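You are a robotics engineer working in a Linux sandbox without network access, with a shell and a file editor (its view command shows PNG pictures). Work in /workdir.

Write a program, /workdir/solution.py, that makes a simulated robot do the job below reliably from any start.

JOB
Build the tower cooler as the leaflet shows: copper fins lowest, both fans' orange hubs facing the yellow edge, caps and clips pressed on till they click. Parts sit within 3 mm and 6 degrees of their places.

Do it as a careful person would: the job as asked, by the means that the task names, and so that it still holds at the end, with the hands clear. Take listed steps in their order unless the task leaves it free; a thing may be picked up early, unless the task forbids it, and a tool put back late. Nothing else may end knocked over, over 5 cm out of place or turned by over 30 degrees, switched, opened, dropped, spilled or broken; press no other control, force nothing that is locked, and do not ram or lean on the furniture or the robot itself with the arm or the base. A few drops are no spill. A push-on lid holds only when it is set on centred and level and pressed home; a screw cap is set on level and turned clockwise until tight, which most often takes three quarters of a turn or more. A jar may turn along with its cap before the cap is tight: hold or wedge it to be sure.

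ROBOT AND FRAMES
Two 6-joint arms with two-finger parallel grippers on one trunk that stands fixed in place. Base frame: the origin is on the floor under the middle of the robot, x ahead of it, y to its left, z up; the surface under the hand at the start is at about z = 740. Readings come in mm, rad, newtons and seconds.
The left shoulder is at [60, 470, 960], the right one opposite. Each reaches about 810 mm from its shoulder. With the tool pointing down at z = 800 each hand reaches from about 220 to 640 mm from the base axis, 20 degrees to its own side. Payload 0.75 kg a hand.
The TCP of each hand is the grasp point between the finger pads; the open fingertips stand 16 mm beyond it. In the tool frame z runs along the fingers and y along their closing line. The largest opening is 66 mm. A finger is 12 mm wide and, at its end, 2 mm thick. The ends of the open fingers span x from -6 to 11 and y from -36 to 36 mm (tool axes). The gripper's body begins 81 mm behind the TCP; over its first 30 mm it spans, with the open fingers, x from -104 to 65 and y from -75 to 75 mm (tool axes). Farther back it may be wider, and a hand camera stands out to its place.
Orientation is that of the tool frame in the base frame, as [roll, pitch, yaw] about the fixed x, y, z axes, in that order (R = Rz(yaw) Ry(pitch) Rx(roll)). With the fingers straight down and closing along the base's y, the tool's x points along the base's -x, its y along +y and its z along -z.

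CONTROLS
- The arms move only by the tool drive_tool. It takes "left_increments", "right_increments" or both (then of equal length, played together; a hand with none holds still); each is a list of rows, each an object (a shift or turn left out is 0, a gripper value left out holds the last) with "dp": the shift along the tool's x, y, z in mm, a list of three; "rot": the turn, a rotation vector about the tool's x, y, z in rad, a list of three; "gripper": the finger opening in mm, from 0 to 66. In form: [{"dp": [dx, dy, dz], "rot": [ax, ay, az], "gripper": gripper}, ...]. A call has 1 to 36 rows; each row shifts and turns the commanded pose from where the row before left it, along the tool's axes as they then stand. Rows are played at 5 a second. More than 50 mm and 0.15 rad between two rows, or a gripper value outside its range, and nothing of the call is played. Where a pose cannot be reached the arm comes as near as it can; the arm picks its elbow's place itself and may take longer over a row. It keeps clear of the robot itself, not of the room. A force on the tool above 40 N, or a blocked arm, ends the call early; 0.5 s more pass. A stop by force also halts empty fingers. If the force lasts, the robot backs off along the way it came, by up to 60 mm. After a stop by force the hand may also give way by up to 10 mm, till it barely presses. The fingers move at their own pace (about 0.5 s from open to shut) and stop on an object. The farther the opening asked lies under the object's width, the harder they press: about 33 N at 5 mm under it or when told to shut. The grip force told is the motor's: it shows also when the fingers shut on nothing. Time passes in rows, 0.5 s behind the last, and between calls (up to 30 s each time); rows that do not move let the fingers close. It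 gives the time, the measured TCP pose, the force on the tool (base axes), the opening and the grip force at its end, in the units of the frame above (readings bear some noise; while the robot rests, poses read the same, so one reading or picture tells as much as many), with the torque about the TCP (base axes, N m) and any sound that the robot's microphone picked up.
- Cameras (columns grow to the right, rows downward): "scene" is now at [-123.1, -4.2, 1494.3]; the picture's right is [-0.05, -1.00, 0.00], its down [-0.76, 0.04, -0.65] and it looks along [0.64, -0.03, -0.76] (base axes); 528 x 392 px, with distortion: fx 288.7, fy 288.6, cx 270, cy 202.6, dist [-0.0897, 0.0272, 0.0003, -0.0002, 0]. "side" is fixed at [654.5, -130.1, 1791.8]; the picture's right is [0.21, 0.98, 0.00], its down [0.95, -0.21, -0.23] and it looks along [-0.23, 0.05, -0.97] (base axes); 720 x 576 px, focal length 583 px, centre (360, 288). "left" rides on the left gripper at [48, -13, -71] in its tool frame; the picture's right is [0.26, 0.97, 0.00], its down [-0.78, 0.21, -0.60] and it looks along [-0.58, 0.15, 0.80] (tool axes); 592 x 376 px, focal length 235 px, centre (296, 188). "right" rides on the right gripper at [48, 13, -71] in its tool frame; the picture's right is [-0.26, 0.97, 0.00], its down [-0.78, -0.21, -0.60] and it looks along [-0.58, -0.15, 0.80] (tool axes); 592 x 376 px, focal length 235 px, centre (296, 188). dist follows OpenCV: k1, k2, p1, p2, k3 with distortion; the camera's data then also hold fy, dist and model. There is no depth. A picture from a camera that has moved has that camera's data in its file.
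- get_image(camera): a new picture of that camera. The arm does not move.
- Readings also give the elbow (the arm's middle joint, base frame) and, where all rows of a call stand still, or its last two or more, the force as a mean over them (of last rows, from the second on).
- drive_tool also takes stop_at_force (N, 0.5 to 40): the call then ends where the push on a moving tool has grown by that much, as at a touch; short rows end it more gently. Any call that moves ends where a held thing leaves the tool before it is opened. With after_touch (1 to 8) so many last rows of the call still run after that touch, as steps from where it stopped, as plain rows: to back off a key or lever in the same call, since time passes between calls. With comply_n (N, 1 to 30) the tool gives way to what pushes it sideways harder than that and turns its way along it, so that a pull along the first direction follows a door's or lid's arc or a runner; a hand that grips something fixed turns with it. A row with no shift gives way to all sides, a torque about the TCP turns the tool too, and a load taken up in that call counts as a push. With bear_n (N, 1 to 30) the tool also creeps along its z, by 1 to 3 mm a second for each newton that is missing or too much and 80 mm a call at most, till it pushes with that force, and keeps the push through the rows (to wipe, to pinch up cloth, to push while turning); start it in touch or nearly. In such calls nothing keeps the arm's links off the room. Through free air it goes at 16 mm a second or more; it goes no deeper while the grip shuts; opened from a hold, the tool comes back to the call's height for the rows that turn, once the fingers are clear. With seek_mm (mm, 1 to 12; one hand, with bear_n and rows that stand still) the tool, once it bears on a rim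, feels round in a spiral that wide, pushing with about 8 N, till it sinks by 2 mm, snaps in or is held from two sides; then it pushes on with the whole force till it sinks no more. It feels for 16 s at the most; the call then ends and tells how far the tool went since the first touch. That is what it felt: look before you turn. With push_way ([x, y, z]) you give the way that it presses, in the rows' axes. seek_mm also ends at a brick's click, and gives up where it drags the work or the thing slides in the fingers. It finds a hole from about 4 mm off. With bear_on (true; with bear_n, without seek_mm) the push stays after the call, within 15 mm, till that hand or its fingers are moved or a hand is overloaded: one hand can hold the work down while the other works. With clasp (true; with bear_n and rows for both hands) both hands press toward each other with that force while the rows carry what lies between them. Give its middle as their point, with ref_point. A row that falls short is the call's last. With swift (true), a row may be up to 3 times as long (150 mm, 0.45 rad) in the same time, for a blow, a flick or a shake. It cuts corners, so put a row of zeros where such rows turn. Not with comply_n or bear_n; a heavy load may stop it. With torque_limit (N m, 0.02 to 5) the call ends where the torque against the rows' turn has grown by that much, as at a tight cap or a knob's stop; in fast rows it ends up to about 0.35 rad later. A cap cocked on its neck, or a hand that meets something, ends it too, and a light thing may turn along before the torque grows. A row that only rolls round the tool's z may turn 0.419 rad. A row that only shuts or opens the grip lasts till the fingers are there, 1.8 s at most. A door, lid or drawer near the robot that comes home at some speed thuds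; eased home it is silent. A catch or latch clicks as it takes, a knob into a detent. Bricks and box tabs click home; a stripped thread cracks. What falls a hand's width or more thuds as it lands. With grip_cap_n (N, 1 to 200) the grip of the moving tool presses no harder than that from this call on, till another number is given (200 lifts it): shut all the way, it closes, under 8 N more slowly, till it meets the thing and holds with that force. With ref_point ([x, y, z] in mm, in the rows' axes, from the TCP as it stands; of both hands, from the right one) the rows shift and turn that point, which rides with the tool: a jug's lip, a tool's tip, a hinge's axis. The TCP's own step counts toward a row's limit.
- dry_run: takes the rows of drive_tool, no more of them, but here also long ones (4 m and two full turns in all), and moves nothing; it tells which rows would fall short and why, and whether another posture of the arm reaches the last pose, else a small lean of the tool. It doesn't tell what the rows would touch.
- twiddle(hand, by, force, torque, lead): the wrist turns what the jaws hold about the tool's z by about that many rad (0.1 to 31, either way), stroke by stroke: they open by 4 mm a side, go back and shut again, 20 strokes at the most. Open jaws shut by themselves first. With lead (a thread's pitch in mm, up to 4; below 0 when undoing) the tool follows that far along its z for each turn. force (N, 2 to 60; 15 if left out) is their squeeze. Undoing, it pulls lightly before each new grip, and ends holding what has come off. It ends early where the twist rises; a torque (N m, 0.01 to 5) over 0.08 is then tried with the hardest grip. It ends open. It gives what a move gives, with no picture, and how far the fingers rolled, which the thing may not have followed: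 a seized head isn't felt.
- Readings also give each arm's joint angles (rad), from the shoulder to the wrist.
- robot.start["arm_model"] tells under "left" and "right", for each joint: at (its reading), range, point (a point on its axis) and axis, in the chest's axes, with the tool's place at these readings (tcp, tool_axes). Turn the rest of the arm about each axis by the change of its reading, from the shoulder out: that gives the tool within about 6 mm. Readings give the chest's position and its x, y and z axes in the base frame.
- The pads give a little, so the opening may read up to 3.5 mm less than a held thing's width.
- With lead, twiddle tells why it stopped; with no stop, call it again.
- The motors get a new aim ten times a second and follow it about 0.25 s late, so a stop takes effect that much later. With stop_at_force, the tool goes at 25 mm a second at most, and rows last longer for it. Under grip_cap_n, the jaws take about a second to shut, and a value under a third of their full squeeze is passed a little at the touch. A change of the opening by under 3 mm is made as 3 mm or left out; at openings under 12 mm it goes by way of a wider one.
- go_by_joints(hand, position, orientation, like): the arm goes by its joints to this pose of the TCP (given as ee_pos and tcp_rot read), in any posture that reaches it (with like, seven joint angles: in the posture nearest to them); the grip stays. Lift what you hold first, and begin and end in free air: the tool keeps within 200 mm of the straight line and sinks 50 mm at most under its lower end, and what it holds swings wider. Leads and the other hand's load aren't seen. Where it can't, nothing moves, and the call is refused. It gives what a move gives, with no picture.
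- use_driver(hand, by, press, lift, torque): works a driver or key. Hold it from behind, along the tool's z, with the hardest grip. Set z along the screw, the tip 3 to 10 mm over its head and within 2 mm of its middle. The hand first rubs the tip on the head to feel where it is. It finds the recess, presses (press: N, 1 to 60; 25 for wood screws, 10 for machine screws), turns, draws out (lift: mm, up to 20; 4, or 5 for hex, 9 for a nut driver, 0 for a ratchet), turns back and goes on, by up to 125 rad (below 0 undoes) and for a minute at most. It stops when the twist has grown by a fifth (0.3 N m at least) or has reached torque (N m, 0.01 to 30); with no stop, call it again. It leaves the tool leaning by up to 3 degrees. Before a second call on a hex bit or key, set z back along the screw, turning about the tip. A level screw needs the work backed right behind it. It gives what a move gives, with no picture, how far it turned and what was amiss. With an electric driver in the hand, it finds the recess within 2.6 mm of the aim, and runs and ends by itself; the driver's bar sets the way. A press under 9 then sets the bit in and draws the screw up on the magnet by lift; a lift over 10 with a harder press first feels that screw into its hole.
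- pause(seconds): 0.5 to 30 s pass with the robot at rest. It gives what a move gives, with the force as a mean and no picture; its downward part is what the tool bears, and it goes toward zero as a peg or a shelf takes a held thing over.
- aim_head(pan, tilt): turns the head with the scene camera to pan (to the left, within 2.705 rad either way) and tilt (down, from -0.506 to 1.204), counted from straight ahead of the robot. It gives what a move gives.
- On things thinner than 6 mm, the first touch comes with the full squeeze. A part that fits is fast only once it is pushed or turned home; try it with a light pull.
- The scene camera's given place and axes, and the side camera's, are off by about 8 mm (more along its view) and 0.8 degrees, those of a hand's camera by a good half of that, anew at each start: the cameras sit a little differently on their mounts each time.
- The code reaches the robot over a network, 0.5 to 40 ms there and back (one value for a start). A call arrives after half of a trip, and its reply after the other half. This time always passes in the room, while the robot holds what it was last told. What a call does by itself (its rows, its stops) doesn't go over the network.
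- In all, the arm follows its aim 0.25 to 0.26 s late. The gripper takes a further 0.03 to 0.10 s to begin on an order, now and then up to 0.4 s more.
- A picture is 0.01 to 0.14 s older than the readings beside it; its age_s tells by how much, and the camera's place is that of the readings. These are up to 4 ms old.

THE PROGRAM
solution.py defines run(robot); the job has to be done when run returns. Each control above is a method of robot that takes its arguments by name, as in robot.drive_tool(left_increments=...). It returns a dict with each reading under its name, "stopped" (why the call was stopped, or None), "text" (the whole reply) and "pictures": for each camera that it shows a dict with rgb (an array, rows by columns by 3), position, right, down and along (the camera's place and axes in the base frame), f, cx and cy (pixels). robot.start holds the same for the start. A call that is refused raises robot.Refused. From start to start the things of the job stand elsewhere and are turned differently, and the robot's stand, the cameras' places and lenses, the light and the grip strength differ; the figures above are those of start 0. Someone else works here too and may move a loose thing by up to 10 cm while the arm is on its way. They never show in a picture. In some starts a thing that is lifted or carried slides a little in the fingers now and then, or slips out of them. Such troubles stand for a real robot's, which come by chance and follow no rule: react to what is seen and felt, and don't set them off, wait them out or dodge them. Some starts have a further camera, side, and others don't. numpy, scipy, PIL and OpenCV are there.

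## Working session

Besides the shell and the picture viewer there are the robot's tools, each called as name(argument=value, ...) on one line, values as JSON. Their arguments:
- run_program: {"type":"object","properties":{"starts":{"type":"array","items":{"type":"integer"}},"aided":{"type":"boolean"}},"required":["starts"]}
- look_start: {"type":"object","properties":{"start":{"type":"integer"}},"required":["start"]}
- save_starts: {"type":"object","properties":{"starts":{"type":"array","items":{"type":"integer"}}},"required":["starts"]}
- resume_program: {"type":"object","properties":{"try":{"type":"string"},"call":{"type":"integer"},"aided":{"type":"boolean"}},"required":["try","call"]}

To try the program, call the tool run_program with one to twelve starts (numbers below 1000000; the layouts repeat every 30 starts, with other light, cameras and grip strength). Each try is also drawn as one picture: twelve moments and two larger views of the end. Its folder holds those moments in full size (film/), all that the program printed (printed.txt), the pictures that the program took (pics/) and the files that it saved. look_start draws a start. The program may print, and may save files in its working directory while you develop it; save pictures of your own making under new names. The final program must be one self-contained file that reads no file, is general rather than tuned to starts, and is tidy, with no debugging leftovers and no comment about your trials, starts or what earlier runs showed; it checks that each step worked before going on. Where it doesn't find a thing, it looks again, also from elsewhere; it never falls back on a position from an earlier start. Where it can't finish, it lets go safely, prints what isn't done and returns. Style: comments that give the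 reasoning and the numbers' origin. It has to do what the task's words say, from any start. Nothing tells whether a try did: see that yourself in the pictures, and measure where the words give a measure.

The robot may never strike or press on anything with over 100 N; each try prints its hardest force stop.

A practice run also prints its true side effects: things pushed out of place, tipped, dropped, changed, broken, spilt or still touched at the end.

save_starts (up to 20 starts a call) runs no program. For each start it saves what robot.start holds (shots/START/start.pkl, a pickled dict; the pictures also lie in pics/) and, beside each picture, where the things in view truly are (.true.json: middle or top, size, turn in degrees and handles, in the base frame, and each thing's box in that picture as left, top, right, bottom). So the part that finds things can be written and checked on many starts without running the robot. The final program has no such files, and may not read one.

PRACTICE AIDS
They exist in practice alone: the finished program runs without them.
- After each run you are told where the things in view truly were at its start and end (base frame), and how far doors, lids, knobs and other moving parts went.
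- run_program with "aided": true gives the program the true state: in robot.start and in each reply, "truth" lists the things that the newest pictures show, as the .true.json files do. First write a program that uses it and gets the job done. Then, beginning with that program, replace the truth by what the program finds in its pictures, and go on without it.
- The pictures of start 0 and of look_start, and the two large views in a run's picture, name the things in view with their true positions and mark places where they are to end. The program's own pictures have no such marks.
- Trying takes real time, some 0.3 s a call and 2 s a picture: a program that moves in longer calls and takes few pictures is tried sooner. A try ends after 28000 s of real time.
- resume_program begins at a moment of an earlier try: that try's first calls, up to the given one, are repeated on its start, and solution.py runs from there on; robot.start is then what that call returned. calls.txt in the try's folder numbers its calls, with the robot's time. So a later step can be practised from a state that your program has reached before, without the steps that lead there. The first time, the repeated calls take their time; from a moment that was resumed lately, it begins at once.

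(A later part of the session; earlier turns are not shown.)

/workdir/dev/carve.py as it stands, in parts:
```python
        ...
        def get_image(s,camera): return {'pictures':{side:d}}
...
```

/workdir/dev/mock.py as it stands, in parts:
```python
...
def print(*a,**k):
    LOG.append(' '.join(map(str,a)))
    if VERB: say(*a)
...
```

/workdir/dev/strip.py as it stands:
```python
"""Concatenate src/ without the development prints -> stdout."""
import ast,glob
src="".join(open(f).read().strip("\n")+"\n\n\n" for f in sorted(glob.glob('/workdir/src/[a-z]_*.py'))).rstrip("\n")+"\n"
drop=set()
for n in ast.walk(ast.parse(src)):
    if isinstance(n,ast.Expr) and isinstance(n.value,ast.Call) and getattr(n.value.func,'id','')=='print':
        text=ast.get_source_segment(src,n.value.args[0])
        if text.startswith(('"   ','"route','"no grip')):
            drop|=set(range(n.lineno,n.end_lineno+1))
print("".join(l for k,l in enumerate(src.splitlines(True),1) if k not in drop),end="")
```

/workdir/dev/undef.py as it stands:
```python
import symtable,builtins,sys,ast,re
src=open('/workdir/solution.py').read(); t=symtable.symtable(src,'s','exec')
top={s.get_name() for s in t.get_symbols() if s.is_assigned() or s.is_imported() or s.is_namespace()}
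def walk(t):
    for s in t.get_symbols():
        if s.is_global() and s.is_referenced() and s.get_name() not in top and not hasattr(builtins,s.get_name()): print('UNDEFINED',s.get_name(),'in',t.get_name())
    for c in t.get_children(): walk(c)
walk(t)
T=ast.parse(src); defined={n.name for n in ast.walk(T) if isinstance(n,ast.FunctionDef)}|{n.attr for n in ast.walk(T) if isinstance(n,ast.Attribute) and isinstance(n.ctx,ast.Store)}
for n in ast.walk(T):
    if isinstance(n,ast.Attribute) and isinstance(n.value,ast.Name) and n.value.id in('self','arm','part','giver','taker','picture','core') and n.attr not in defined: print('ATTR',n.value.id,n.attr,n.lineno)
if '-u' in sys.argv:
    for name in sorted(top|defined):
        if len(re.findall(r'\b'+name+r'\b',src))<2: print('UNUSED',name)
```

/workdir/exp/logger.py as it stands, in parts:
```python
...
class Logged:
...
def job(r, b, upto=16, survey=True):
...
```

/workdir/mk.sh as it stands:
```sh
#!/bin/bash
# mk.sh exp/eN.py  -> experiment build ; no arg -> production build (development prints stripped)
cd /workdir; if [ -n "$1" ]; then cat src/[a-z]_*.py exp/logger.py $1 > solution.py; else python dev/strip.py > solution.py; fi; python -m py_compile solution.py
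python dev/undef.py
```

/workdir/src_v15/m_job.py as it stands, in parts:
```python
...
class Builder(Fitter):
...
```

View /workdir/sheet_075.png

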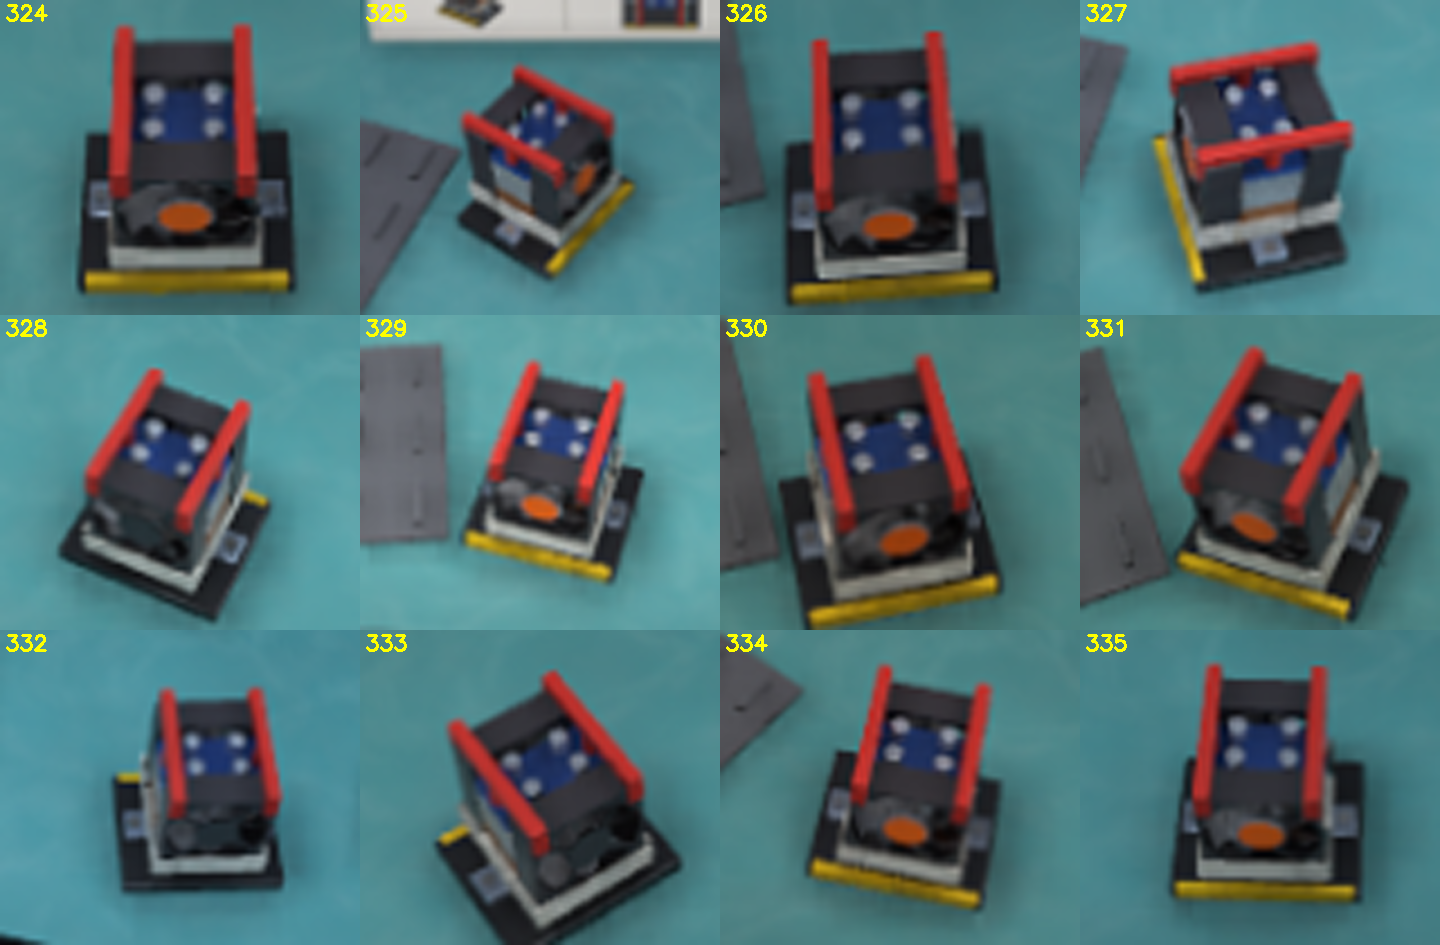

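View /workdir/runs/075_start326/film.png

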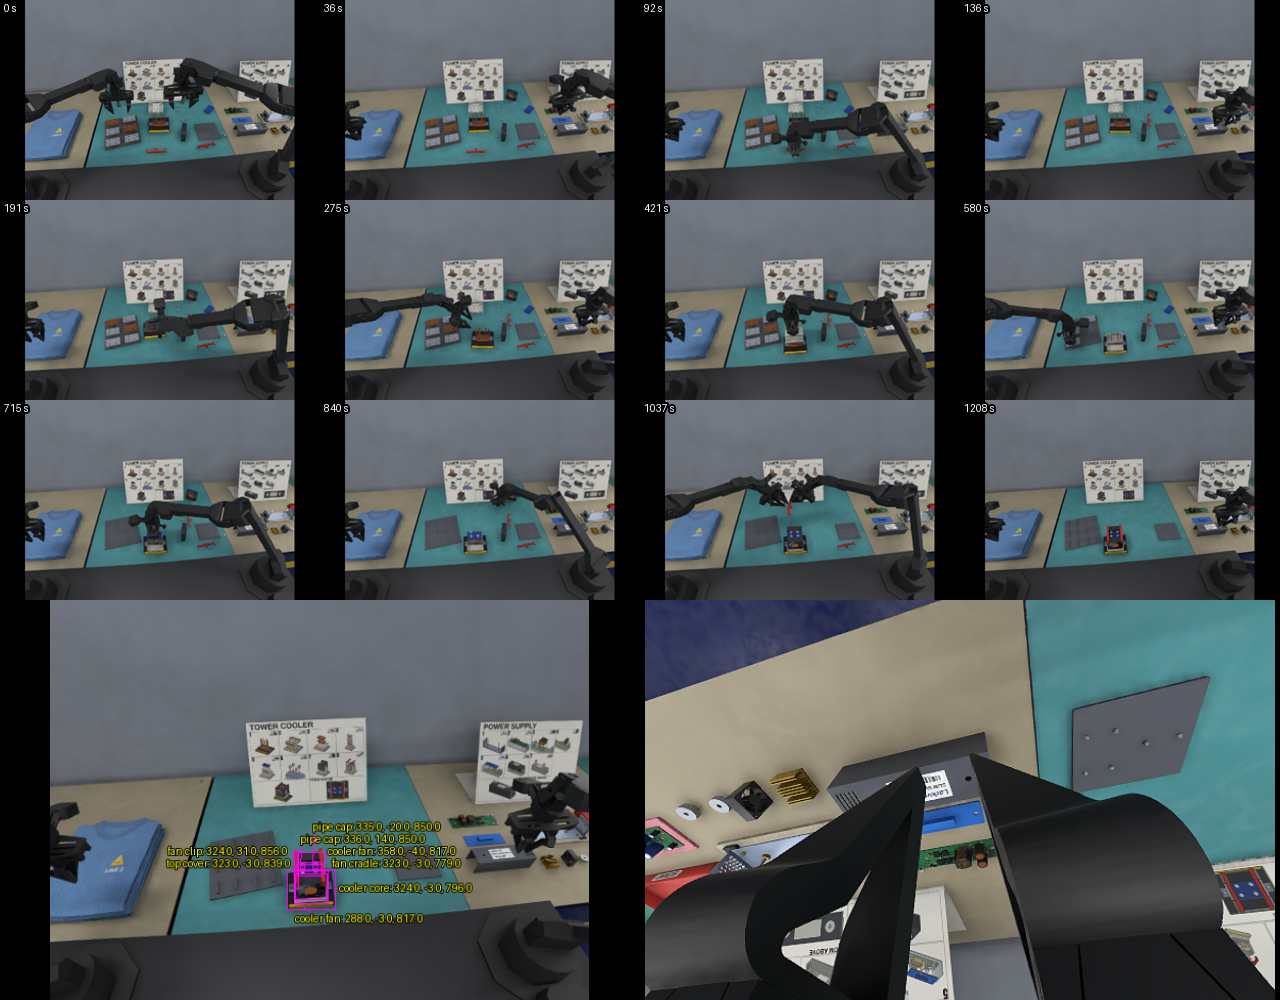

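```bash
cd /workdir && cat exp/full.py | head -40; echo ------; cat exp/logger.py | head -70; python - <<'E'
import cv2,numpy as np
ims=[cv2.imread('runs/075_start326/pics/%s.png'%n) for n in ('056_left','058_left','061_left','065_right')]
cv2.imwrite('tmp.png',np.vstack([np.hstack(ims[:2]),np.hstack(ims[2:])]))
E
grep -l "blocked" runs/*/printed.txt runs/*/debug.txt 2>/dev/null | head -30
```

```text
def run(robot):
    r = Logged(robot); job(r, Builder(r))
------

# ---------------- dev logger
import pickle, time, traceback
np.set_printoptions(precision=2, suppress=True, linewidth=200)
import builtins
_dbg = open('debug.txt', 'w'); _R = []
def print(*a):
    builtins.print('%4d' % (_R[0].n if _R else 0), *a, file=_dbg, flush=True)
    if not str(a[0]).startswith(('  ', 'route')): builtins.print(_R[0].n if _R else 0, str(' '.join(map(str, a)))[-400:] if 'Traceback' in str(a[0]) else ' '.join(map(str, a))[:90])
class Logged:
    def __init__(s, r): s.r = r; s.start = r.start; s.Refused = r.Refused; s.log = []; s.truth = r.start.get('truth'); s.n = 0; _R.append(s)
    def __getattr__(s, name):
        f = getattr(s.r, name)
        def call(**kw):
            out = f(**kw); s.n += 1
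            e = dict(name=name, kw=kw, out={k: v for k, v in out.items() if k != 'pictures'}, n=s.n)
            if out.get('truth'): s.truth = out['truth']
            for l in out['text'].split('\n'):
                if l.startswith('heard'): print('   ' + l)
            e['out']['pictures'] = {c: {**p, 'rgb': cv2.imencode('.png', np.asarray(p['rgb']))[1].tobytes()} for c, p in (out.get('pictures') or {}).items() if name == 'get_image'}
            s.log.append(e); return out
        return call
    def save(s): pickle.dump(s.log, open('log.pkl', 'wb'))
NAME={'cooler core':'core','fan cradle':'cradle','copper fin pack':'copper','aluminium fin pack':'aluminium','top cover':'cover','cooler fan':'fan','pipe cap':'cap','fan clip':'clip'}
def save_state(b, n):
    pickle.dump(dict(arms=[{k: getattr(a, k) for k in ('side','shoulder','errors','q','aim','grip','opening','told_mount','mount')} for a in b.arms], sited=b.sited, props=b.props,
                     parts=[(p.kind, p.pose) for p in b.standing()], extra=[(p.rest, p.flat) for p in b.standing()], lost=[(p.kind, p.pose) for p in b.lost], mat=b.mat, built=b.built), open('state_%d.pkl' % n, 'wb'))
def load_state(r, run, start, n):
    import glob
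    d = pickle.load(open(glob.glob('/workdir/runs/%03d_start%d/state_%d.pkl' % (run, start, n))[0], 'rb'))
    real = Arm.__init__
    def fake(s, robot, side):
        s.grip = 0; s.__dict__.update(next(a for a in d['arms'] if a['side'] == side)); s.robot = robot; s.load = s.taken = s.grasp = s.held = s.hold = s.picture = None; s.clicked = False
    Arm.__init__ = fake; b = Builder(r); Arm.__init__ = real
    parts = [Stay(k, T) for k, T in d['parts']]; b.core = next(p for p in parts if p.kind == 'core'); b.loose = [p for p in parts if p.kind != 'core']; b.mat = d['mat']
    for p, (h, f) in zip(parts, d.get('extra', ())): p.rest, p.flat = (h if np.ndim(h) else level(p.pose, h) if f else p.pose), f
    b.sited = d.get('sited', True); b.lost = [Stay(k, T) for k, T in d.get('lost', ())]
    for k, T in d['built']: b.add_to_tower(k, T)
    if 'props' in d: b.note_props(d['props'])
    else:
        first = min(int(f.split('_')[-1][:-4]) for f in glob.glob('/workdir/runs/%03d_start%d/state_*.pkl' % (run, start)))
        if n == first: b.find_props()
        else: b.note_props(load_state(None, run, start, first).props & ~broad(b.mat))
    if r is not None: r.n = n
    return b
def tru(r, kind): return [(t['centre'], t['yaw'], t['tilt'], t['foot_top_z']) for t in r.truth if NAME.get(t['name']) == kind]
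def job(r, b, upto=16, survey=True):
    t = time.process_time()
    try:
        if survey: b.survey(); print('  survey', len(b.loose), [p.kind for p in b.lost])
        for k, (kind, seat) in list(enumerate(STEPS))[len(b.built):upto]:
            print('  STEP', k, kind); save_state(b, r.n); b.do_step(k, kind, seat)
    except Failure as e: print('FAIL', e)
    except Exception: print(traceback.format_exc())
    save_state(b, r.n)
    try:
        b.withdraw(); b.unload(); a = b.nearest_arm(b.core.pose[:3, 3])
        for yaw in (0.9, -0.9): b.view(a, b.core.pose[:3, 3] + 70 * UP, 230, yaw)
        b.stand_back(); r.get_image(camera='scene')
    except Exception: print(traceback.format_exc())
    print('built %d cpu %.0f' % (len(b.built), time.process_time() - t)); r.save()
def resync(b, run, start, n0, n1):
    """bring the arms' aims from the state at call n0 to call n1, by replaying the rows"""
    import glob
    L = pickle.load(open(glob.glob('/workdir/runs/%03d_start%d/log.pkl' % (run, start))[0], 'rb'))
    for arm in b.arms:
        T = arm.chain(arm.aim)[-1]
        for e in L:
            if n0 < e['n'] <= n1 and e['name'] == 'drive_tool':
                for row in e['kw'].get(arm.side + '_increments', ()):
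runs/014_start26/printed.txt
runs/015_start18/printed.txt
runs/023_start29/printed.txt
runs/075_start326/printed.txt
runs/023_start29/debug.txt
```

View /workdir/runs/075_start326/film/02_92s.png

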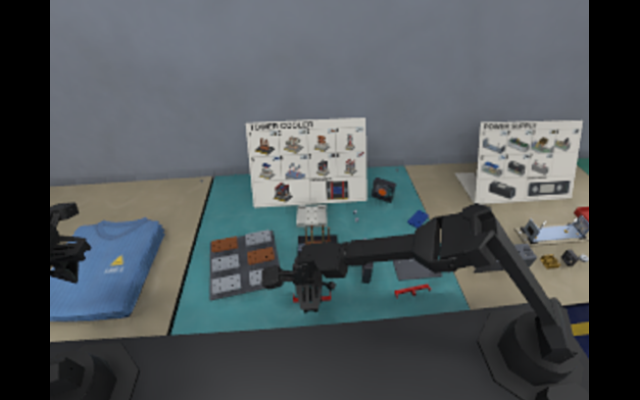

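```bash
cd /workdir && cat > exp/e326.py <<'E'
def run(robot):
    r = Logged(robot); job(r, Builder(r), upto=1)
E
./mk.sh exp/e326.py
```

```text
(no output)
```

run_program(starts=[326], aided=true)

```text
start 326: the program ran to its end; ended at 396 s after 245 calls; force stops 0; side effects: none; picture: runs/076_start326/film.png
truly, at the start (base frame, mm): cooler core middle [462.0, -34.0, 796.0], turned -93.0 degrees; fan cradle middle [610.0, -23.0, 751.0], turned -3.0 degrees; copper fin pack middle [445.0, 144.0, 759.0], turned -80.0 degrees; copper fin pack middle [500.0, 263.0, 759.0], turned -80.0 degrees; aluminium fin pack middle [352.0, 237.0, 759.0], turned -80.0 degrees; aluminium fin pack middle [519.0, 157.0, 759.0], turned -80.0 degrees; aluminium fin pack middle [371.0, 131.0, 759.0], turned -80.0 degrees; aluminium fin pack middle [426.0, 250.0, 759.0], turned -80.0 degrees; top cover middle [568.0, -398.0, 744.0], turned 132.0 degrees; cooler fan middle [370.0, -172.0, 780.0], turned -12.0 degrees; cooler fan middle [692.0, -295.0, 780.0], turned -123.0 degrees; pipe cap middle [582.0, -180.0, 746.0], turned 66.0 degrees; pipe cap middle [488.0, -190.0, 746.0], turned 174.0 degrees; pipe cap middle [346.0, -426.0, 746.0], turned -6.0 degrees; pipe cap middle [620.0, -178.0, 746.0], turned -5.0 degrees; fan clip middle [288.0, -5.0, 746.0], turned 178.0 degrees
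truly, at the end (base frame, mm): cooler core middle [322.0, 11.0, 796.0], turned -53.0 degrees; fan cradle middle [322.0, 11.0, 779.0], turned 127.0 degrees; copper fin pack middle [445.0, 144.0, 759.0], turned -80.0 degrees; copper fin pack middle [500.0, 263.0, 759.0], turned -80.0 degrees; aluminium fin pack middle [352.0, 237.0, 759.0], turned -80.0 degrees; aluminium fin pack middle [519.0, 157.0, 759.0], turned -80.0 degrees; aluminium fin pack middle [371.0, 131.0, 759.0], turned -80.0 degrees; aluminium fin pack middle [426.0, 250.0, 759.0], turned -80.0 degrees; top cover middle [568.0, -398.0, 744.0], turned 132.0 degrees; cooler fan middle [370.0, -172.0, 780.0], turned -12.0 degrees; cooler fan middle [692.0, -295.0, 780.0], turned -123.0 degrees; pipe cap middle [582.0, -180.0, 746.0], turned 66.0 degrees; pipe cap middle [488.0, -190.0, 746.0], turned 174.0 degrees; pipe cap middle [346.0, -426.0, 746.0], turned -6.0 degrees; pipe cap middle [620.0, -178.0, 746.0], turned -5.0 degrees; fan clip middle [486.0, -236.0, 746.0], turned 80.0 degrees
207 Once more, as something lies where the cradle was to go.
245 built 1 cpu 31
```

```bash
cd /workdir && cat > solution.py <<'E'
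def run(robot):
    print(robot.start['text'][:1200])
    robot.get_image(camera='right'); robot.get_image(camera='scene')
E
grep -n "def pick\b\|def pick(\|def close_in\|def descend\|def feel\|def grab\|def take\|def lower\|def touch" prod_v3.py
```

```text
697:    def take(self, part, grip, grasp):
1379:    def take_away(self, part):
1464:        def take(views):
2094:    def pick(self, arm, part, grip):
2556:    def take_aim(self, arm, seat, entry, attempt):
```

resume_program(try="075_start326", call=59, aided=true)

```text
start 326: the program ran to its end; ended at 91 s after 2 calls; force stops 0; side effects: cool clip0 is still touched; picture: runs/077_start326/film.png
truly, at the start (base frame, mm): cooler core middle [462.0, -34.0, 796.0], turned -93.0 degrees; fan cradle middle [610.0, -23.0, 751.0], turned -3.0 degrees; copper fin pack middle [445.0, 144.0, 759.0], turned -80.0 degrees; copper fin pack middle [500.0, 263.0, 759.0], turned -80.0 degrees; aluminium fin pack middle [352.0, 237.0, 759.0], turned -80.0 degrees; aluminium fin pack middle [519.0, 157.0, 759.0], turned -80.0 degrees; aluminium fin pack middle [371.0, 131.0, 759.0], turned -80.0 degrees; aluminium fin pack middle [426.0, 250.0, 759.0], turned -80.0 degrees; top cover middle [568.0, -398.0, 744.0], turned 132.0 degrees; cooler fan middle [370.0, -172.0, 780.0], turned -12.0 degrees; cooler fan middle [692.0, -295.0, 780.0], turned -123.0 degrees; pipe cap middle [582.0, -180.0, 746.0], turned 66.0 degrees; pipe cap middle [488.0, -190.0, 746.0], turned 174.0 degrees; pipe cap middle [346.0, -426.0, 746.0], turned -6.0 degrees; pipe cap middle [620.0, -178.0, 746.0], turned -5.0 degrees; fan clip middle [288.0, -5.0, 746.0], turned 178.0 degrees
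truly, at the end (base frame, mm): cooler core middle [462.0, -34.0, 796.0], turned -93.0 degrees; fan cradle middle [610.0, -23.0, 751.0], turned -3.0 degrees; copper fin pack middle [445.0, 144.0, 759.0], turned -80.0 degrees; copper fin pack middle [500.0, 263.0, 759.0], turned -80.0 degrees; aluminium fin pack middle [352.0, 237.0, 759.0], turned -80.0 degrees; aluminium fin pack middle [519.0, 157.0, 759.0], turned -80.0 degrees; aluminium fin pack middle [371.0, 131.0, 759.0], turned -80.0 degrees; aluminium fin pack middle [426.0, 250.0, 759.0], turned -80.0 degrees; top cover middle [568.0, -398.0, 744.0], turned 132.0 degrees; cooler fan middle [370.0, -172.0, 780.0], turned -12.0 degrees; cooler fan middle [692.0, -295.0, 780.0], turned -123.0 degrees; pipe cap middle [582.0, -180.0, 746.0], turned 66.0 degrees; pipe cap middle [488.0, -190.0, 746.0], turned 174.0 degrees; pipe cap middle [346.0, -426.0, 746.0], turned -6.0 degrees; pipe cap middle [620.0, -178.0, 746.0], turned -5.0 degrees; fan clip middle [289.0, -4.0, 746.0], turned 178.0 degrees
clock: 90.5
left_ee_pos: [265.5, 518.9, 959.8]
left_tcp_rot: [3.126, 0.014, 3.115]
left_force: [2.5, -0.2, 1.2]
left_mean force: [1.49, 0.02, 0.51]
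left_torque: [-0.02, 0.04, 0.04]
left_gripper_width: 0.0
left_grasp_force: 21.5
left_joint angles: [-0.223, -0.447, 0.0, 2.346, -0.012, 1.227, -0.246]
left_elbow: [-14.1, 452.9, 1256.0]
right_ee_pos: [293.6, -13.5, 760.6]
right_tcp_rot: [-3.1, -0.009, -1.647]
right_force: [-1.7, -3.1, 0.8]
right_mean force: [-1.45, -3.19, 1.34]
right_torque: [0.02, -0.01, 0.01]
right_gripper_width: 23.6
right_grasp_force: 28.6
right_joint angles: [1.114, 0.815, 0.0, 1.328, -0.051, 0.993, -0.354]
right_elbow: [174.0, -237.0, 1121.9]
right joints allow a turn about the tool's z of: [3.316, -2.618]
chest position: [0.1, -0.0, 959.8]
chest axes: [[1.0, 0.0, 0.0], [0.0, 1.0, 0.0], [0.0, 0.0, 1.0]]
head pan, tilt: [-0.087, 0.775]
```

resume_program(try="075_start326", call=60, aided=true)

```text
start 326: the program ran to its end; ended at 92 s after 2 calls; force stops 0; side effects: cool clip0 is still touched; picture: runs/078_start326/film.png
truly, at the start (base frame, mm): cooler core middle [462.0, -34.0, 796.0], turned -93.0 degrees; fan cradle middle [610.0, -23.0, 751.0], turned -3.0 degrees; copper fin pack middle [445.0, 144.0, 759.0], turned -80.0 degrees; copper fin pack middle [500.0, 263.0, 759.0], turned -80.0 degrees; aluminium fin pack middle [352.0, 237.0, 759.0], turned -80.0 degrees; aluminium fin pack middle [519.0, 157.0, 759.0], turned -80.0 degrees; aluminium fin pack middle [371.0, 131.0, 759.0], turned -80.0 degrees; aluminium fin pack middle [426.0, 250.0, 759.0], turned -80.0 degrees; top cover middle [568.0, -398.0, 744.0], turned 132.0 degrees; cooler fan middle [370.0, -172.0, 780.0], turned -12.0 degrees; cooler fan middle [692.0, -295.0, 780.0], turned -123.0 degrees; pipe cap middle [582.0, -180.0, 746.0], turned 66.0 degrees; pipe cap middle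 [488.0, -190.0, 746.0], turned 174.0 degrees; pipe cap middle [346.0, -426.0, 746.0], turned -6.0 degrees; pipe cap middle [620.0, -178.0, 746.0], turned -5.0 degrees; fan clip middle [288.0, -5.0, 746.0], turned 178.0 degrees
truly, at the end (base frame, mm): cooler core middle [462.0, -34.0, 796.0], turned -93.0 degrees; fan cradle middle [610.0, -23.0, 751.0], turned -3.0 degrees; copper fin pack middle [445.0, 144.0, 759.0], turned -80.0 degrees; copper fin pack middle [500.0, 263.0, 759.0], turned -80.0 degrees; aluminium fin pack middle [352.0, 237.0, 759.0], turned -80.0 degrees; aluminium fin pack middle [519.0, 157.0, 759.0], turned -80.0 degrees; aluminium fin pack middle [371.0, 131.0, 759.0], turned -80.0 degrees; aluminium fin pack middle [426.0, 250.0, 759.0], turned -80.0 degrees; top cover middle [568.0, -398.0, 744.0], turned 132.0 degrees; cooler fan middle [370.0, -172.0, 780.0], turned -12.0 degrees; cooler fan middle [692.0, -295.0, 780.0], turned -123.0 degrees; pipe cap middle [582.0, -180.0, 746.0], turned 66.0 degrees; pipe cap middle [488.0, -190.0, 746.0], turned 174.0 degrees; pipe cap middle [346.0, -426.0, 746.0], turned -6.0 degrees; pipe cap middle [620.0, -178.0, 746.0], turned -5.0 degrees; fan clip middle [288.0, -6.0, 767.0], turned 174.0 degrees
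clock: 92.4
left_ee_pos: [265.4, 518.9, 959.7]
left_tcp_rot: [3.126, 0.014, 3.115]
left_force: [2.4, -0.2, 1.1]
left_torque: [-0.04, 0.03, 0.07]
left_gripper_width: 0.0
left_grasp_force: 21.8
left_joint angles: [-0.223, -0.449, 0.0, 2.347, -0.012, 1.227, -0.246]
left_elbow: [-14.0, 453.0, 1255.9]
right_ee_pos: [292.2, -15.7, 781.1]
right_tcp_rot: [-3.105, -0.016, -1.644]
right_force: [0.4, 0.9, -1.3]
right_torque: [0.04, 0.01, -0.02]
right_gripper_width: 23.6
right_grasp_force: 27.7
right_joint angles: [1.114, 0.773, 0.0, 1.33, -0.047, 1.04, -0.361]
right_elbow: [171.0, -243.9, 1132.9]
right joints allow a turn about the tool's z of: [3.316, -2.618]
chest position: [0.1, -0.0, 959.8]
chest axes: [[1.0, 0.0, 0.0], [0.0, 1.0, 0.0], [0.0, 0.0, 1.0]]
head pan, tilt: [-0.087, 0.775]
```

```bash
cd /workdir && sed -n 2040,2125p prod_v3.py; sed -n 585,720p prod_v3.py
```

```text
        planned, place = part.pose, middle(part)
        part.failed.append(grip.tool)
        self.other(arm).park()
        # A leaning hand that is drawn back along its fingers stays low, and may come over other things.
        posts = [arm.drawn_in(shift(z=above - 20) @ part.pose @ grip.tool @ shift(back * 15 / 70, 0, -back)) for back in (30, 50, 70)]
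        free = itertools.takewhile(lambda T: not self.in_the_way(T, grip.opening, part, 6), posts[1:])
        arm.travel([posts[0], *free][-1], grip=grip.opening)
        if not self.measure(self.look(arm), part, 14, (-8, 0, 8), least=0.35 if part.kind == "cap" else 0.5):
            raise self.lose(part)
        if part.kind == "cap":      # from this far, its place is sure but not how it lies
            part.pose = shift(*middle(part) - place) @ planned
        arm.move(arm.drawn_in(shift(z=above) @ part.pose @ grip.tool))
        if not self.measure(self.look(arm), part, 5):
            raise self.lose(part)
        if part.kind == "cap" and part.pose[:3, 2] @ planned[:3, 2] < 0.97:
            raise Trouble("the cap lies otherwise than it seemed")
        T = part.pose @ grip.tool
        for height in (above - 8, 4):
            arm.move(arm.drawn_in(shift(z=height) @ T), pace=10)
        arm.move(T, pace=10, free=False)
        if (arm.pose - T)[2, 3] > 1.5:
            arm.move(shift(z=-1) @ T, pace=10, free=False)
        if (arm.pose - T)[2, 3] > 3.5:
            raise self.missed(part, "met something beside")
        miss = offset(T, arm.pose)
        arm.set_grip(0)
        # The pads give, so the opening reads up to 3.5 mm less than the width; more, and a part has jammed askew.
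        if not max(grip.hold.width - 4, 0.8) < arm.opening < grip.hold.width + (0.6 if grip.skew else 2):
            if part.kind == "cap" and arm.opening < 1:      # it stands lower than it seemed
                part.pose = shift(z=TABLE + 6 - middle(part)[2]) @ part.pose
            twisted = grip.skew and part.flat and arm.opening > grip.hold.width and self.twist(arm, part, grip)
            arm.set_grip(grip.opening)
            raise Trouble("the %s had to be turned" % part.kind) if twisted else self.missed(part, "missed")
        part.failed.pop()
        return shift(-miss[0], 0, -miss[2]) @ grip.held

    def twist(self, arm, part, grip):
        """Turn a part that has jammed askew as far as the fingers were to turn it, so that the next
        grip can be square; whether there was room for that."""
        frame = part.pose @ grip.hold.frame
        spin = frame @ turn(z=grip.skew) @ inv(frame)
        room = arm.reaches(spin @ arm.pose) and self.in_the_way(spin @ arm.pose, grip.opening, part) == []
        if room:
            arm.move(spin @ arm.pose, pace=8, free=False)
            arm.relax()
            part.lay(spin @ part.pose, True, part.rest)
        return room

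    def missed(self, part, how):
        """Another grip is tried next.  If that fails too, the part is looked at afresh from several sides."""
        if len(part.failed) % 2 == 0:
            self.lose(part)
        return Trouble("the fingers %s the %s" % (how, part.kind))

    def pick(self, arm, part, grip):
        """Take a part.  If grips keep failing on one that may be wedged or leaning, it gets a push first."""
        way = not part.flat and len(part.failed) % 4 == 3 and self.best_shove(part)
        if way and not way.blockers:
            self.shove(way)
            raise Trouble("the %s had to be pushed free" % part.kind)
        arm.take(part, grip, self.reach_for(arm, part, grip))
        self.take_away(part)
        arm.move(arm.drawn_in(shift(z=25) @ arm.pose), pace=8)
        self.regard_load(arm)

    def let_go(self, arm, spare):
        arm.load = None
        arm.set_grip(min(WIDEST, arm.hold.width + spare))

    def put(self, arm, goal):
        """Set the load down on the mat and see that it lies there."""
        part = arm.load
        self.other(arm).park()
        arm.travel(shift(z=22) @ goal @ inv(arm.grasp))
        with contextlib.suppress(Trouble):      # however it sits, it has to be set down
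            self.regard_load(arm)
        T = goal @ inv(arm.grasp)
        arm.move(shift(z=6) @ T, pace=10)
        arm.move(shift(z=-2) @ T, pace=5, free=False)
        miss = (arm.pose @ arm.grasp - goal)[:3, 3]
        if miss[2] > 4:
            self.mat &= ~footprint(part.kind, goal, 12)
            raise Trouble("something lies where the %s was to go" % part.kind)
        part.lay(shift(*miss[:2]) @ goal, True, on_mat(part.kind, tilt_of(goal)))
        if part.kind == "cap":
            part.pose = cap_at((*middle(part)[:2], TABLE + 6), tilt_of(goal), heading(goal, 1) - np.pi / 2)


class Arm:
    """Poses are true ones: `errors` (six joint zeros, a shift of the shoulder and a misfit of the
    hand, all learnt from pictures) stand between them and the joint readings q."""

    def __init__(self, robot, side):
        self.robot, self.side = robot, side
        self.shoulder = np.array([60.0, 470.0 if side == "left" else -470.0, 960.0])
        self.errors = np.zeros(15)
        self.load = None        # the part in the fingers
        self.grasp = None       # that part's pose in the tool frame
        self.held = None        # the pose that was planned
        self.taken = None       # and the one in which it was taken, or was last seen to have slipped to
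        self.hold = None        # how it is held
        self.picture = None     # the first picture with it
        self.clicked = False    # whether a click was heard since this was last cleared
        self.read(robot.pause(seconds=0.5))
        self.aim, self.grip = self.q - sag(self.q), self.opening     # what the motors were last told
        shots = []
        for opening in (WIDEST, 38, 12):
            self.set_grip(opening)
            shots.append((robot.get_image(camera=side)["pictures"][side], self.opening))
        self.told_mount = inv(self.chain(self.q)[-1]) @ camera_pose(shots[-1][0])
        self.mount = camera_mount(shots, self.told_mount)

    def read(self, reply):
        self.reply = reply
        self.clicked |= bool(re.search("heard:.*(snap|click)", reply["text"]))
        axes = Rotation.from_euler("xyz", reply[self.side + "_tcp_rot"]).as_matrix()
        self.q = self.inverse(pose_from(reply[self.side + "_ee_pos"], axes))
        self.opening = reply[self.side + "_gripper_width"]

    # ---- kinematics
    def chain(self, q):
        """The frames of the six joints and of the tool."""
        waist = shift(*self.shoulder) @ turn(z=q[0])
        shoulder = waist @ turn(y=q[1] + ELBOW_BEND)
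        elbow = shoulder @ shift(z=UPPER_ARM) @ turn(y=q[2] - ELBOW_BEND)
        forearm = elbow @ turn(z=q[3])
        wrist = forearm @ shift(z=FOREARM) @ turn(y=q[4])
        hand = wrist @ turn(z=q[5])
        return waist, shoulder, elbow, forearm, wrist, hand, hand @ shift(z=HAND)

    def inverse(self, T):
        w = T[:3, 3] - HAND * T[:3, 2] - self.shoulder
        d, waist, rise = norm(w), np.arctan2(w[1], w[0]), np.arctan2(np.hypot(w[0], w[1]), w[2])
        upper = rise - np.arccos(np.clip((UPPER_ARM ** 2 + d * d - FOREARM ** 2) / (2 * UPPER_ARM * d), -1, 1))
        fore = rise + np.arccos(np.clip((FOREARM ** 2 + d * d - UPPER_ARM ** 2) / (2 * FOREARM * d), -1, 1))
        M = (turn(z=waist) @ turn(y=fore))[:3, :3].T @ T[:3, :3]
        return np.array([waist, upper - ELBOW_BEND, fore - upper + ELBOW_BEND, np.arctan2(M[1, 2], M[0, 2]),
                         np.arccos(np.clip(M[2, 2], -1, 1)), np.arctan2(M[2, 1], -M[2, 0])])

    def pose_at(self, q):
        return shift(*self.errors[6:9]) @ self.chain(q + self.errors[:6])[-1] @ step(self.errors[9:])

    @property
    def pose(self):
        return self.pose_at(self.q)

    def joints_for(self, T):
        return self.inverse(shift(*-self.errors[6:9]) @ T @ inv(step(self.errors[9:]))) - self.errors[:6]

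    def stretch(self, T):
        """How far the wrist's centre is from the shoulder at this pose."""
        return norm(T[:3, 3] - HAND * T[:3, 2] - self.shoulder - self.errors[6:9])

    def reaches(self, T, spare=0.0):
        """`spare` is kept in hand for corrections: mm of reach, and a hundredth as many rad, or less at the shoulder's long lever."""
        x, _, z = carry(T, TRUNK_LIMITS[:, :3]).T
        if self.stretch(T) > REACH - spare or ((x < TRUNK_LIMITS[:, 3] + spare) & (z < TRUNK_TOP)).any():
            return False
        q, margin = self.joints_for(T), spare / np.array([100, 300, 100, 100, 100, 100])
        return bool((q > JOINT_RANGES[0] + margin).all() and (q < JOINT_RANGES[1] - margin).all())

    def drawn_in(self, T):
        """The pose moved level toward the shoulder as far as is needed to reach it."""
        w = T[:3, 3] - HAND * T[:3, 2] - self.shoulder - self.errors[6:9]
        excess = norm(w[:2]) - np.sqrt(max((REACH - 3) ** 2 - w[2] ** 2, 1.0))
        return shift(*-unit(w[:2]) * max(excess, 0.0)) @ T

    def strain(self, q, force):
        """How far the joints' aims must lead for the fingertips to exert this force."""
        frames = self.chain(q)
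        tips = carry(frames[-1], TIP)
        return np.array([np.cross(tips - T[:3, 3], force) @ T[:3, k] for T, k in zip(frames, JOINT_AXES)]) / STIFFNESS

    # ---- motion
    def drive(self, aims, grip=None, delay=0, **options):
        """Send joint aims as rows, and a new opening after `delay` of them.  A call that ends early
        or falls short leaves the aim unknown."""
        T, rows, firsts = self.chain(self.aim)[-1], [], []
        for q in aims:
            firsts.append(len(rows))
            goal, excess = self.chain(q)[-1], np.inf
            while excess > 1:
                d = offset(T, goal)
                excess = max(norm(d[:3]) / 48, norm(d[3:]) / 0.145, 1)
                d = np.r_[(d[:3] / excess).round(1), (d[3:] / excess).round(3)]     # so that rounding cannot add up
                rows.append({"dp": d[:3].tolist(), "rot": d[3:].tolist()})
                T = T @ step(d)
        if grip is not None:
            rows[firsts[delay]]["gripper"] = self.grip = float(grip)
        self.aim = self.inverse(T)
        for i in range(0, len(rows), 36):
            self.read(self.robot.drive_tool(**{self.side + "_increments": rows[i:i + 36]}, **options))
            if self.reply["stopped"] or "out of reach" in self.reply["text"]:
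                self.aim = self.q - sag(self.q)
                raise Trouble("the %s arm %s" % (self.side, (self.reply["stopped"] or "fell short").split(";")[0]))
        if self.load is not None and not self.holds_on():
            raise Trouble("the %s has left the fingers" % self.load.kind)

    def take(self, part, grip, grasp):
        self.load, self.hold, self.held, self.taken, self.grasp = part, grip.hold, grip.held, grasp, grasp

    def holds_on(self):
        return self.opening > 0.6 * self.hold.width - 1

    def follow(self, path, grip=None, free=True, delay=0, press=0.0, **options):
        """Go through these joint readings, pressing down with so many newtons.  A joint that has to move
        or to press is aimed ahead by its play; any other at the middle of it, where friction holds it still."""
        lead, aims = np.zeros(6), []
        for before, q in zip([self.q] + path, path):
            lead, strain = np.clip(lead + (q - before) / 1e-3, -1, 1), self.strain(q, -press * UP)
            aims.append(q - sag(q) + strain + np.clip(np.rint(lead * 0.7) + strain / 0.01, -1, 1) * PLAY)
        self.drive(aims + [aims[-1]] * (len(aims) > 2), grip, delay, **options)
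        if free:
            # What is left over in free air shows that the robot's aim isn't quite where we take it to be.
            # Low down, a large miss may as well come from touching something.
            miss, most = self.q - path[-1], 0.3 if self.lowest(self.pose) > CRUISE - 50 else 0.03
            self.aim = self.aim + np.clip(miss, -most, most) * np.where(np.abs(miss) > 0.03, 0.9, 0.7 * (np.abs(lead) > 0.7))

    def paced(self, corners, pace):
        """Rows along a chain of joint readings, at most `pace` mm and pace / 320 rad each."""
        corners = np.array(corners)
        poses = [self.chain(q)[-1] for q in corners]
```

```bash
cd /workdir && sed -n 130,260p runs/075_start326/calls.txt | awk '{printf "%s|", $0} END {print ""}' | sed 's/drive_tool/d/g; s/get_image/I/g; s/ s / /g' | cut -c1-3000; sed -n 2168,2232p prod_v3.py
```

```text
130 206.6 d|131 209.4 d|132 209.4 I|133 214.9 d|134 219.1 d|135 219.1 I|136 220.9 d|137 220.9 I|138 221.8 d|139 224.7 d|140 225.4 d|141 227.0 d|142 227.9 d|143 230.0 d|144 232.2 d|145 233.1 d|146 234.6 d|147 237.4 d|148 237.4 I|149 243.5 d|150 247.3 d|151 247.3 I|152 248.9 d|153 248.9 I|154 249.8 d|155 252.7 d|156 253.5 d|157 255.1 d|158 256.0 d|159 258.1 d|160 260.3 d|161 261.2 d|162 262.7 d|163 265.5 d|164 265.5 I|165 270.4 d|166 274.7 d|167 274.7 I|168 276.6 d|169 276.6 I|170 277.4 d|171 280.3 d|172 281.1 d|173 282.6 d|174 283.5 d|175 285.7 d|176 287.8 d|177 288.7 d|178 290.3 d|179 293.0 d|180 293.0 I|181 295.8 d|182 295.8 I|183 297.6 d|184 297.7 I|185 298.5 d|186 301.4 d|187 302.2 d|188 303.7 d|189 304.6 d|190 306.8 d|191 308.9 d|192 309.8 d|193 311.4 d|194 314.1 d|195 314.1 I|196 319.6 d|197 324.6 d|198 324.6 I|199 326.4 d|200 326.4 I|201 327.4 d|202 328.1 d|203 328.8 d|204 330.4 d|205 332.3 d|206 332.3 I|207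 337.2 d|208 337.2 I|209 339.3 d|210 340.6 d|211 341.9 d|212 349.9 d|213 352.9 d|214 352.9 I|215 355.1 d|216 356.6 d|217 357.6 d|218 358.9 d|219 360.4 d|220 360.5 I|221 363.4 d|222 367.3 d|223 367.3 I|224 371.2 d|225 371.2 I|226 374.2 d|227 374.2 I|228 380.2 d|229 380.2 I|230 382.1 d|231 382.1 I|232 383.7 d|233 384.4 d|234 385.2 d|235 386.7 d|236 388.6 d|237 388.7 I|238 392.8 d|239 392.9 I|240 396.3 d|241 397.1 d|242 397.8 d|243 398.5 d|244 400.3 d|245 401.8 d|246 403.7 d|247 403.7 I|248 406.1 d|249 406.9 d|250 407.6 d|251 408.4 d|252 409.1 d|253 409.8 d|254 410.6 d|255 412.3 d|256 413.8 d|257 416.5 d|258 416.5 I|259 420.6 d|260 421.5 d|
            raise Failure("the %s's place on the tower is out of reach" % part.kind)
        few = [final for arm in self.arms for final in [f for f in finals if f[1] is arm][:60]]
        if not (self.move_part(part, lambda: self.plan_relay(part, few)) or self.nudge(part)):
            if self.set_right(part):
                raise Trouble("the %s had to be pushed free" % part.kind)
            self.dead_ends.append(middle(part))
            self.lose(part)
            raise Trouble("the %s seems to lie where it cannot be taken" % part.kind)

    def push_along(self, way):
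        """Push a part with the shut fingertips."""
        arm, (start, end) = way.arm, way.grip
        self.other(arm).park()
        arm.travel(shift(z=25) @ start, grip=0)
        for height in (12, 5, 1):
            arm.move(shift(z=height) @ start, pace=10)
        self.lose(way.part)     # in case the push ends early
        arm.move(shift(z=1) @ end, pace=6, free=False, stop_at_force=20)      # less than would shift the tower
        arm.move(arm.drawn_in(shift(z=25) @ end), pace=10)
        self.lost.remove(way.part)
        way.part.pose = way.goal
        self.loose.append(way.part)

    def shove(self, way):
        """A push after which the part, and whatever it or the fingers may have brushed, has to be found again."""
        corners, (start, end) = corners_of(way.part.kind, way.part.pose), way.grip
        swept = hull(*cells(np.vstack([corners, corners + (end - start)[:3, 3]])))
        way.part.failed.append(start)
        self.push_along(way)
        for part in {way.part, *way.blockers, *(p for p in self.loose if (swept & footprint(p.kind, p.pose)).any())}:
            self.lose(part)

    def nudge(self, part):
        """Push a part at the edge of reach so that it comes nearer or turns to where it can be gripped;
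        whether there was a way."""
        way = self.push_into_reach(part)
        if way is not None and not self.clear(way):
            self.push_along(way)
            if not self.measure(self.view(way.arm, middle(part), 230) or self.look(way.arm), part, 25, range(-30, 31, 6)):
                raise self.lose(part)
        return way is not None

    def roll_up(self, way):
        """A fan that lies flat, or a cradle that lies upside down, is too wide for the fingers.  So one of them
        bears on its top, which lets the other press on its side, and they roll it over its far edge.  Neither
        slides if the two forces are about equal."""
        arm, part, (edge, hands) = way.arm, way.part, way.grip
        edge = inv(part.pose) @ edge
        self.other(arm).park()
        arm.travel(arm.drawn_in(shift(z=50) @ part.pose @ edge @ hands[0]), grip=WIDEST)
        self.measure(self.look(arm), part, 10, (-4, 0, 4))
        edge = part.pose @ edge
        part.failed.append(edge @ hands[0])
        for aside, height in ((3, 20), (3, 6), (-2, 2), (0, -3)):
            arm.move(edge @ shift(0, aside, height) @ hands[0], pace=10 if height > 5 else 4, free=height > 5)
        try:
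            arm.move(arm.pose, press=13)
            arm.set_grip(58, grip_cap_n=13)
            for stage in (hands[1:2], hands[2:len(ROLL)]):
                arm.move(*(edge @ T for T in stage), press=13)
                if arm.opening < 59:
                    raise Trouble("the fingers slid off the %s" % part.kind)
            arm.move(*(edge @ T for T in hands[len(ROLL):]), pace=6, press=7)
        finally:
            self.lose(part)
```

```bash
cd /workdir && awk '$1>=165 && $1<=225' runs/076_start326/debug.txt | cut -c1-220 | head -50; ls runs/075_start326/pics | grep -E "^2[0-5].*png" | tr '\n' ' '; ls runs/076_start326/pics | grep -E "^2[0-5].*png" | tr '\n' ' '
```

```text
 166    measure core 0.8 654 [-0.18  0.08 -0.02 -0.03 -0.01 -0.03] [1.   0.86 0.75]
 170    pick core left pitch 15 skew 0 miss [ 0.03 -0.13 -0.48] width 39.9 39 27.9
 174    hauled 20 [-10.  16.   0.] lift 12 width 39.9
 177    measure core 0.79 661 [ 2.56 -0.4   0.01  0.01 -0.02 -0.67] [1.   0.93 0.75]
 177 route 62 -> 42 [('l', array([324.,  10.]))]
 179    measure core 0.81 738 [-0.49  0.08  0.1   0.   -0.03  0.05] [1. 1. 1.]
 181    measure core 0.77 651 [ 0.12  0.14 -0.1  -0.03  0.04  0.01] [1.   0.93 0.75]
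 185    pick core left pitch 15 skew 0 miss [ 0.27 -0.07  0.35] width 39.9 39 27.7
 189    hauled 10 [-5.  9.  0.] lift 12 width 39.9
 192    measure core 0.79 659 [ 1.85 -0.3  -0.46 -0.02 -0.05 -0.47] [1.   0.93 0.75]
 192 route 20 -> 10 []
 195    measure cradle 0.79 300 [-3.69  0.39  0.42 -0.01 -0.18 -0.31] [0.88 0.39]
 197    measure cradle 0.76 276 [ 0.5   0.25  0.04  0.1  -0.13  0.  ] [0.69 0.58]
 201    pick cradle right pitch 50 skew 12 miss [-0.32  0.08 -0.46] width 42.9 44.1 27.6
 203    load cradle 0.49 218 [-0.29 -0.23  0.54 -0.14 -0.08  0.47]
 203    LOAD cradle 0.61 217 [-1.15 -0.43  0.57  0.36 -0.58 -0.27]
 203    LOAD cradle 0.74 219 [-4.5   0.26 -0.08  0.75 -0.17  0.12]
 205    load cradle 0.79 219 [-0.08  0.05 -0.11 -0.02 -0.05 -0.11]
 207    put miss [ 8.72  3.34 17.29]
 207 Once more, as something lies where the cradle was to go.
 211    load cradle 0.77 219 [-0.05  0.03  0.04  0.06  0.   -0.14]
 213    put miss [ 3.39  1.64 -0.05]
 217    measure cradle 0.75 287 [-0.56 -0.49 -0.28  0.07 -0.22  0.24] [0.75 0.64]
 219    measure cradle 0.88 294 [ 1.3  -0.36 -1.15 -0.04 -0.02  0.27] [0.66 0.94]
 221    measure cradle 0.82 275 [-0.61 -0.45  0.2  -0.05 -0.03 -0.07] [0.66 0.72]
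 225    pick cradle right pitch 0 skew 0 miss [-0.3  -1.84  0.95] width 43.0 44.1 28.2
201_left.png 213_left.png 215_left.png 217_left.png 229_left.png 233_right.png 235_right.png 241_right.png 243_right.png 250_right.png 257_right.png 210_left.png 212_left.png 214_left.png 226_left.png 229_right.png 232_right.png 238_right.png 240_right.png 247_right.png 253_right.png 255_right.png 257_right.png 
```

resume_program(try="075_start326", call=212, aided=true)

```text
start 326: the program ran to its end; ended at 350 s after 2 calls; force stops 0; side effects: cool cradle is still touched; picture: runs/079_start326/film.png
truly, at the start (base frame, mm): cooler core middle [462.0, -34.0, 796.0], turned -93.0 degrees; fan cradle middle [610.0, -23.0, 751.0], turned -3.0 degrees; copper fin pack middle [445.0, 144.0, 759.0], turned -80.0 degrees; copper fin pack middle [500.0, 263.0, 759.0], turned -80.0 degrees; aluminium fin pack middle [352.0, 237.0, 759.0], turned -80.0 degrees; aluminium fin pack middle [519.0, 157.0, 759.0], turned -80.0 degrees; aluminium fin pack middle [371.0, 131.0, 759.0], turned -80.0 degrees; aluminium fin pack middle [426.0, 250.0, 759.0], turned -80.0 degrees; top cover middle [568.0, -398.0, 744.0], turned 132.0 degrees; cooler fan middle [370.0, -172.0, 780.0], turned -12.0 degrees; cooler fan middle [692.0, -295.0, 780.0], turned -123.0 degrees; pipe cap middle [582.0, -180.0, 746.0], turned 66.0 degrees; pipe cap middle [488.0, -190.0, 746.0], turned 174.0 degrees; pipe cap middle [346.0, -426.0, 746.0], turned -6.0 degrees; pipe cap middle [620.0, -178.0, 746.0], turned -5.0 degrees; fan clip middle [288.0, -5.0, 746.0], turned 178.0 degrees
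truly, at the end (base frame, mm): cooler core middle [324.0, -3.0, 796.0], turned -90.0 degrees; fan cradle middle [443.0, -107.0, 919.0], turned 109.0 degrees; copper fin pack middle [445.0, 144.0, 759.0], turned -80.0 degrees; copper fin pack middle [500.0, 263.0, 759.0], turned -80.0 degrees; aluminium fin pack middle [352.0, 237.0, 759.0], turned -80.0 degrees; aluminium fin pack middle [519.0, 157.0, 759.0], turned -80.0 degrees; aluminium fin pack middle [371.0, 131.0, 759.0], turned -80.0 degrees; aluminium fin pack middle [426.0, 250.0, 759.0], turned -80.0 degrees; top cover middle [568.0, -398.0, 744.0], turned 132.0 degrees; cooler fan middle [370.0, -172.0, 780.0], turned -12.0 degrees; cooler fan middle [692.0, -295.0, 780.0], turned -123.0 degrees; pipe cap middle [582.0, -180.0, 746.0], turned 66.0 degrees; pipe cap middle [488.0, -190.0, 746.0], turned 174.0 degrees; pipe cap middle [346.0, -426.0, 746.0], turned -6.0 degrees; pipe cap middle [620.0, -178.0, 746.0], turned -5.0 degrees; fan clip middle [485.0, -235.0, 746.0], turned 80.0 degrees
clock: 350.1
left_ee_pos: [262.4, 518.4, 961.4]
left_tcp_rot: [3.127, 0.016, 3.115]
left_force: [1.5, 0.0, 0.8]
left_torque: [-0.03, 0.0, 0.01]
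left_gripper_width: 54.8
left_grasp_force: 0.0
left_joint angles: [-0.225, -0.463, 0.0, 2.353, -0.01, 1.234, -0.248]
left_elbow: [-19.0, 452.0, 1254.9]
right_ee_pos: [455.6, -119.5, 950.5]
right_tcp_rot: [2.691, 0.555, -1.6]
right_force: [0.4, 0.9, 1.4]
right_torque: [-0.07, 0.04, -0.02]
right_gripper_width: 43.0
right_grasp_force: 26.9
right_joint angles: [0.485, 0.735, 0.0, 0.969, 0.677, 1.614, -1.218]
right_elbow: [277.0, -354.9, 1142.9]
right joints allow a turn about the tool's z of: [4.189, -1.745]
chest position: [0.1, -0.0, 959.8]
chest axes: [[1.0, 0.0, 0.0], [0.0, 1.0, 0.0], [0.0, 0.0, 1.0]]
head pan, tilt: [-0.087, 0.775]
stops so far: 1
```

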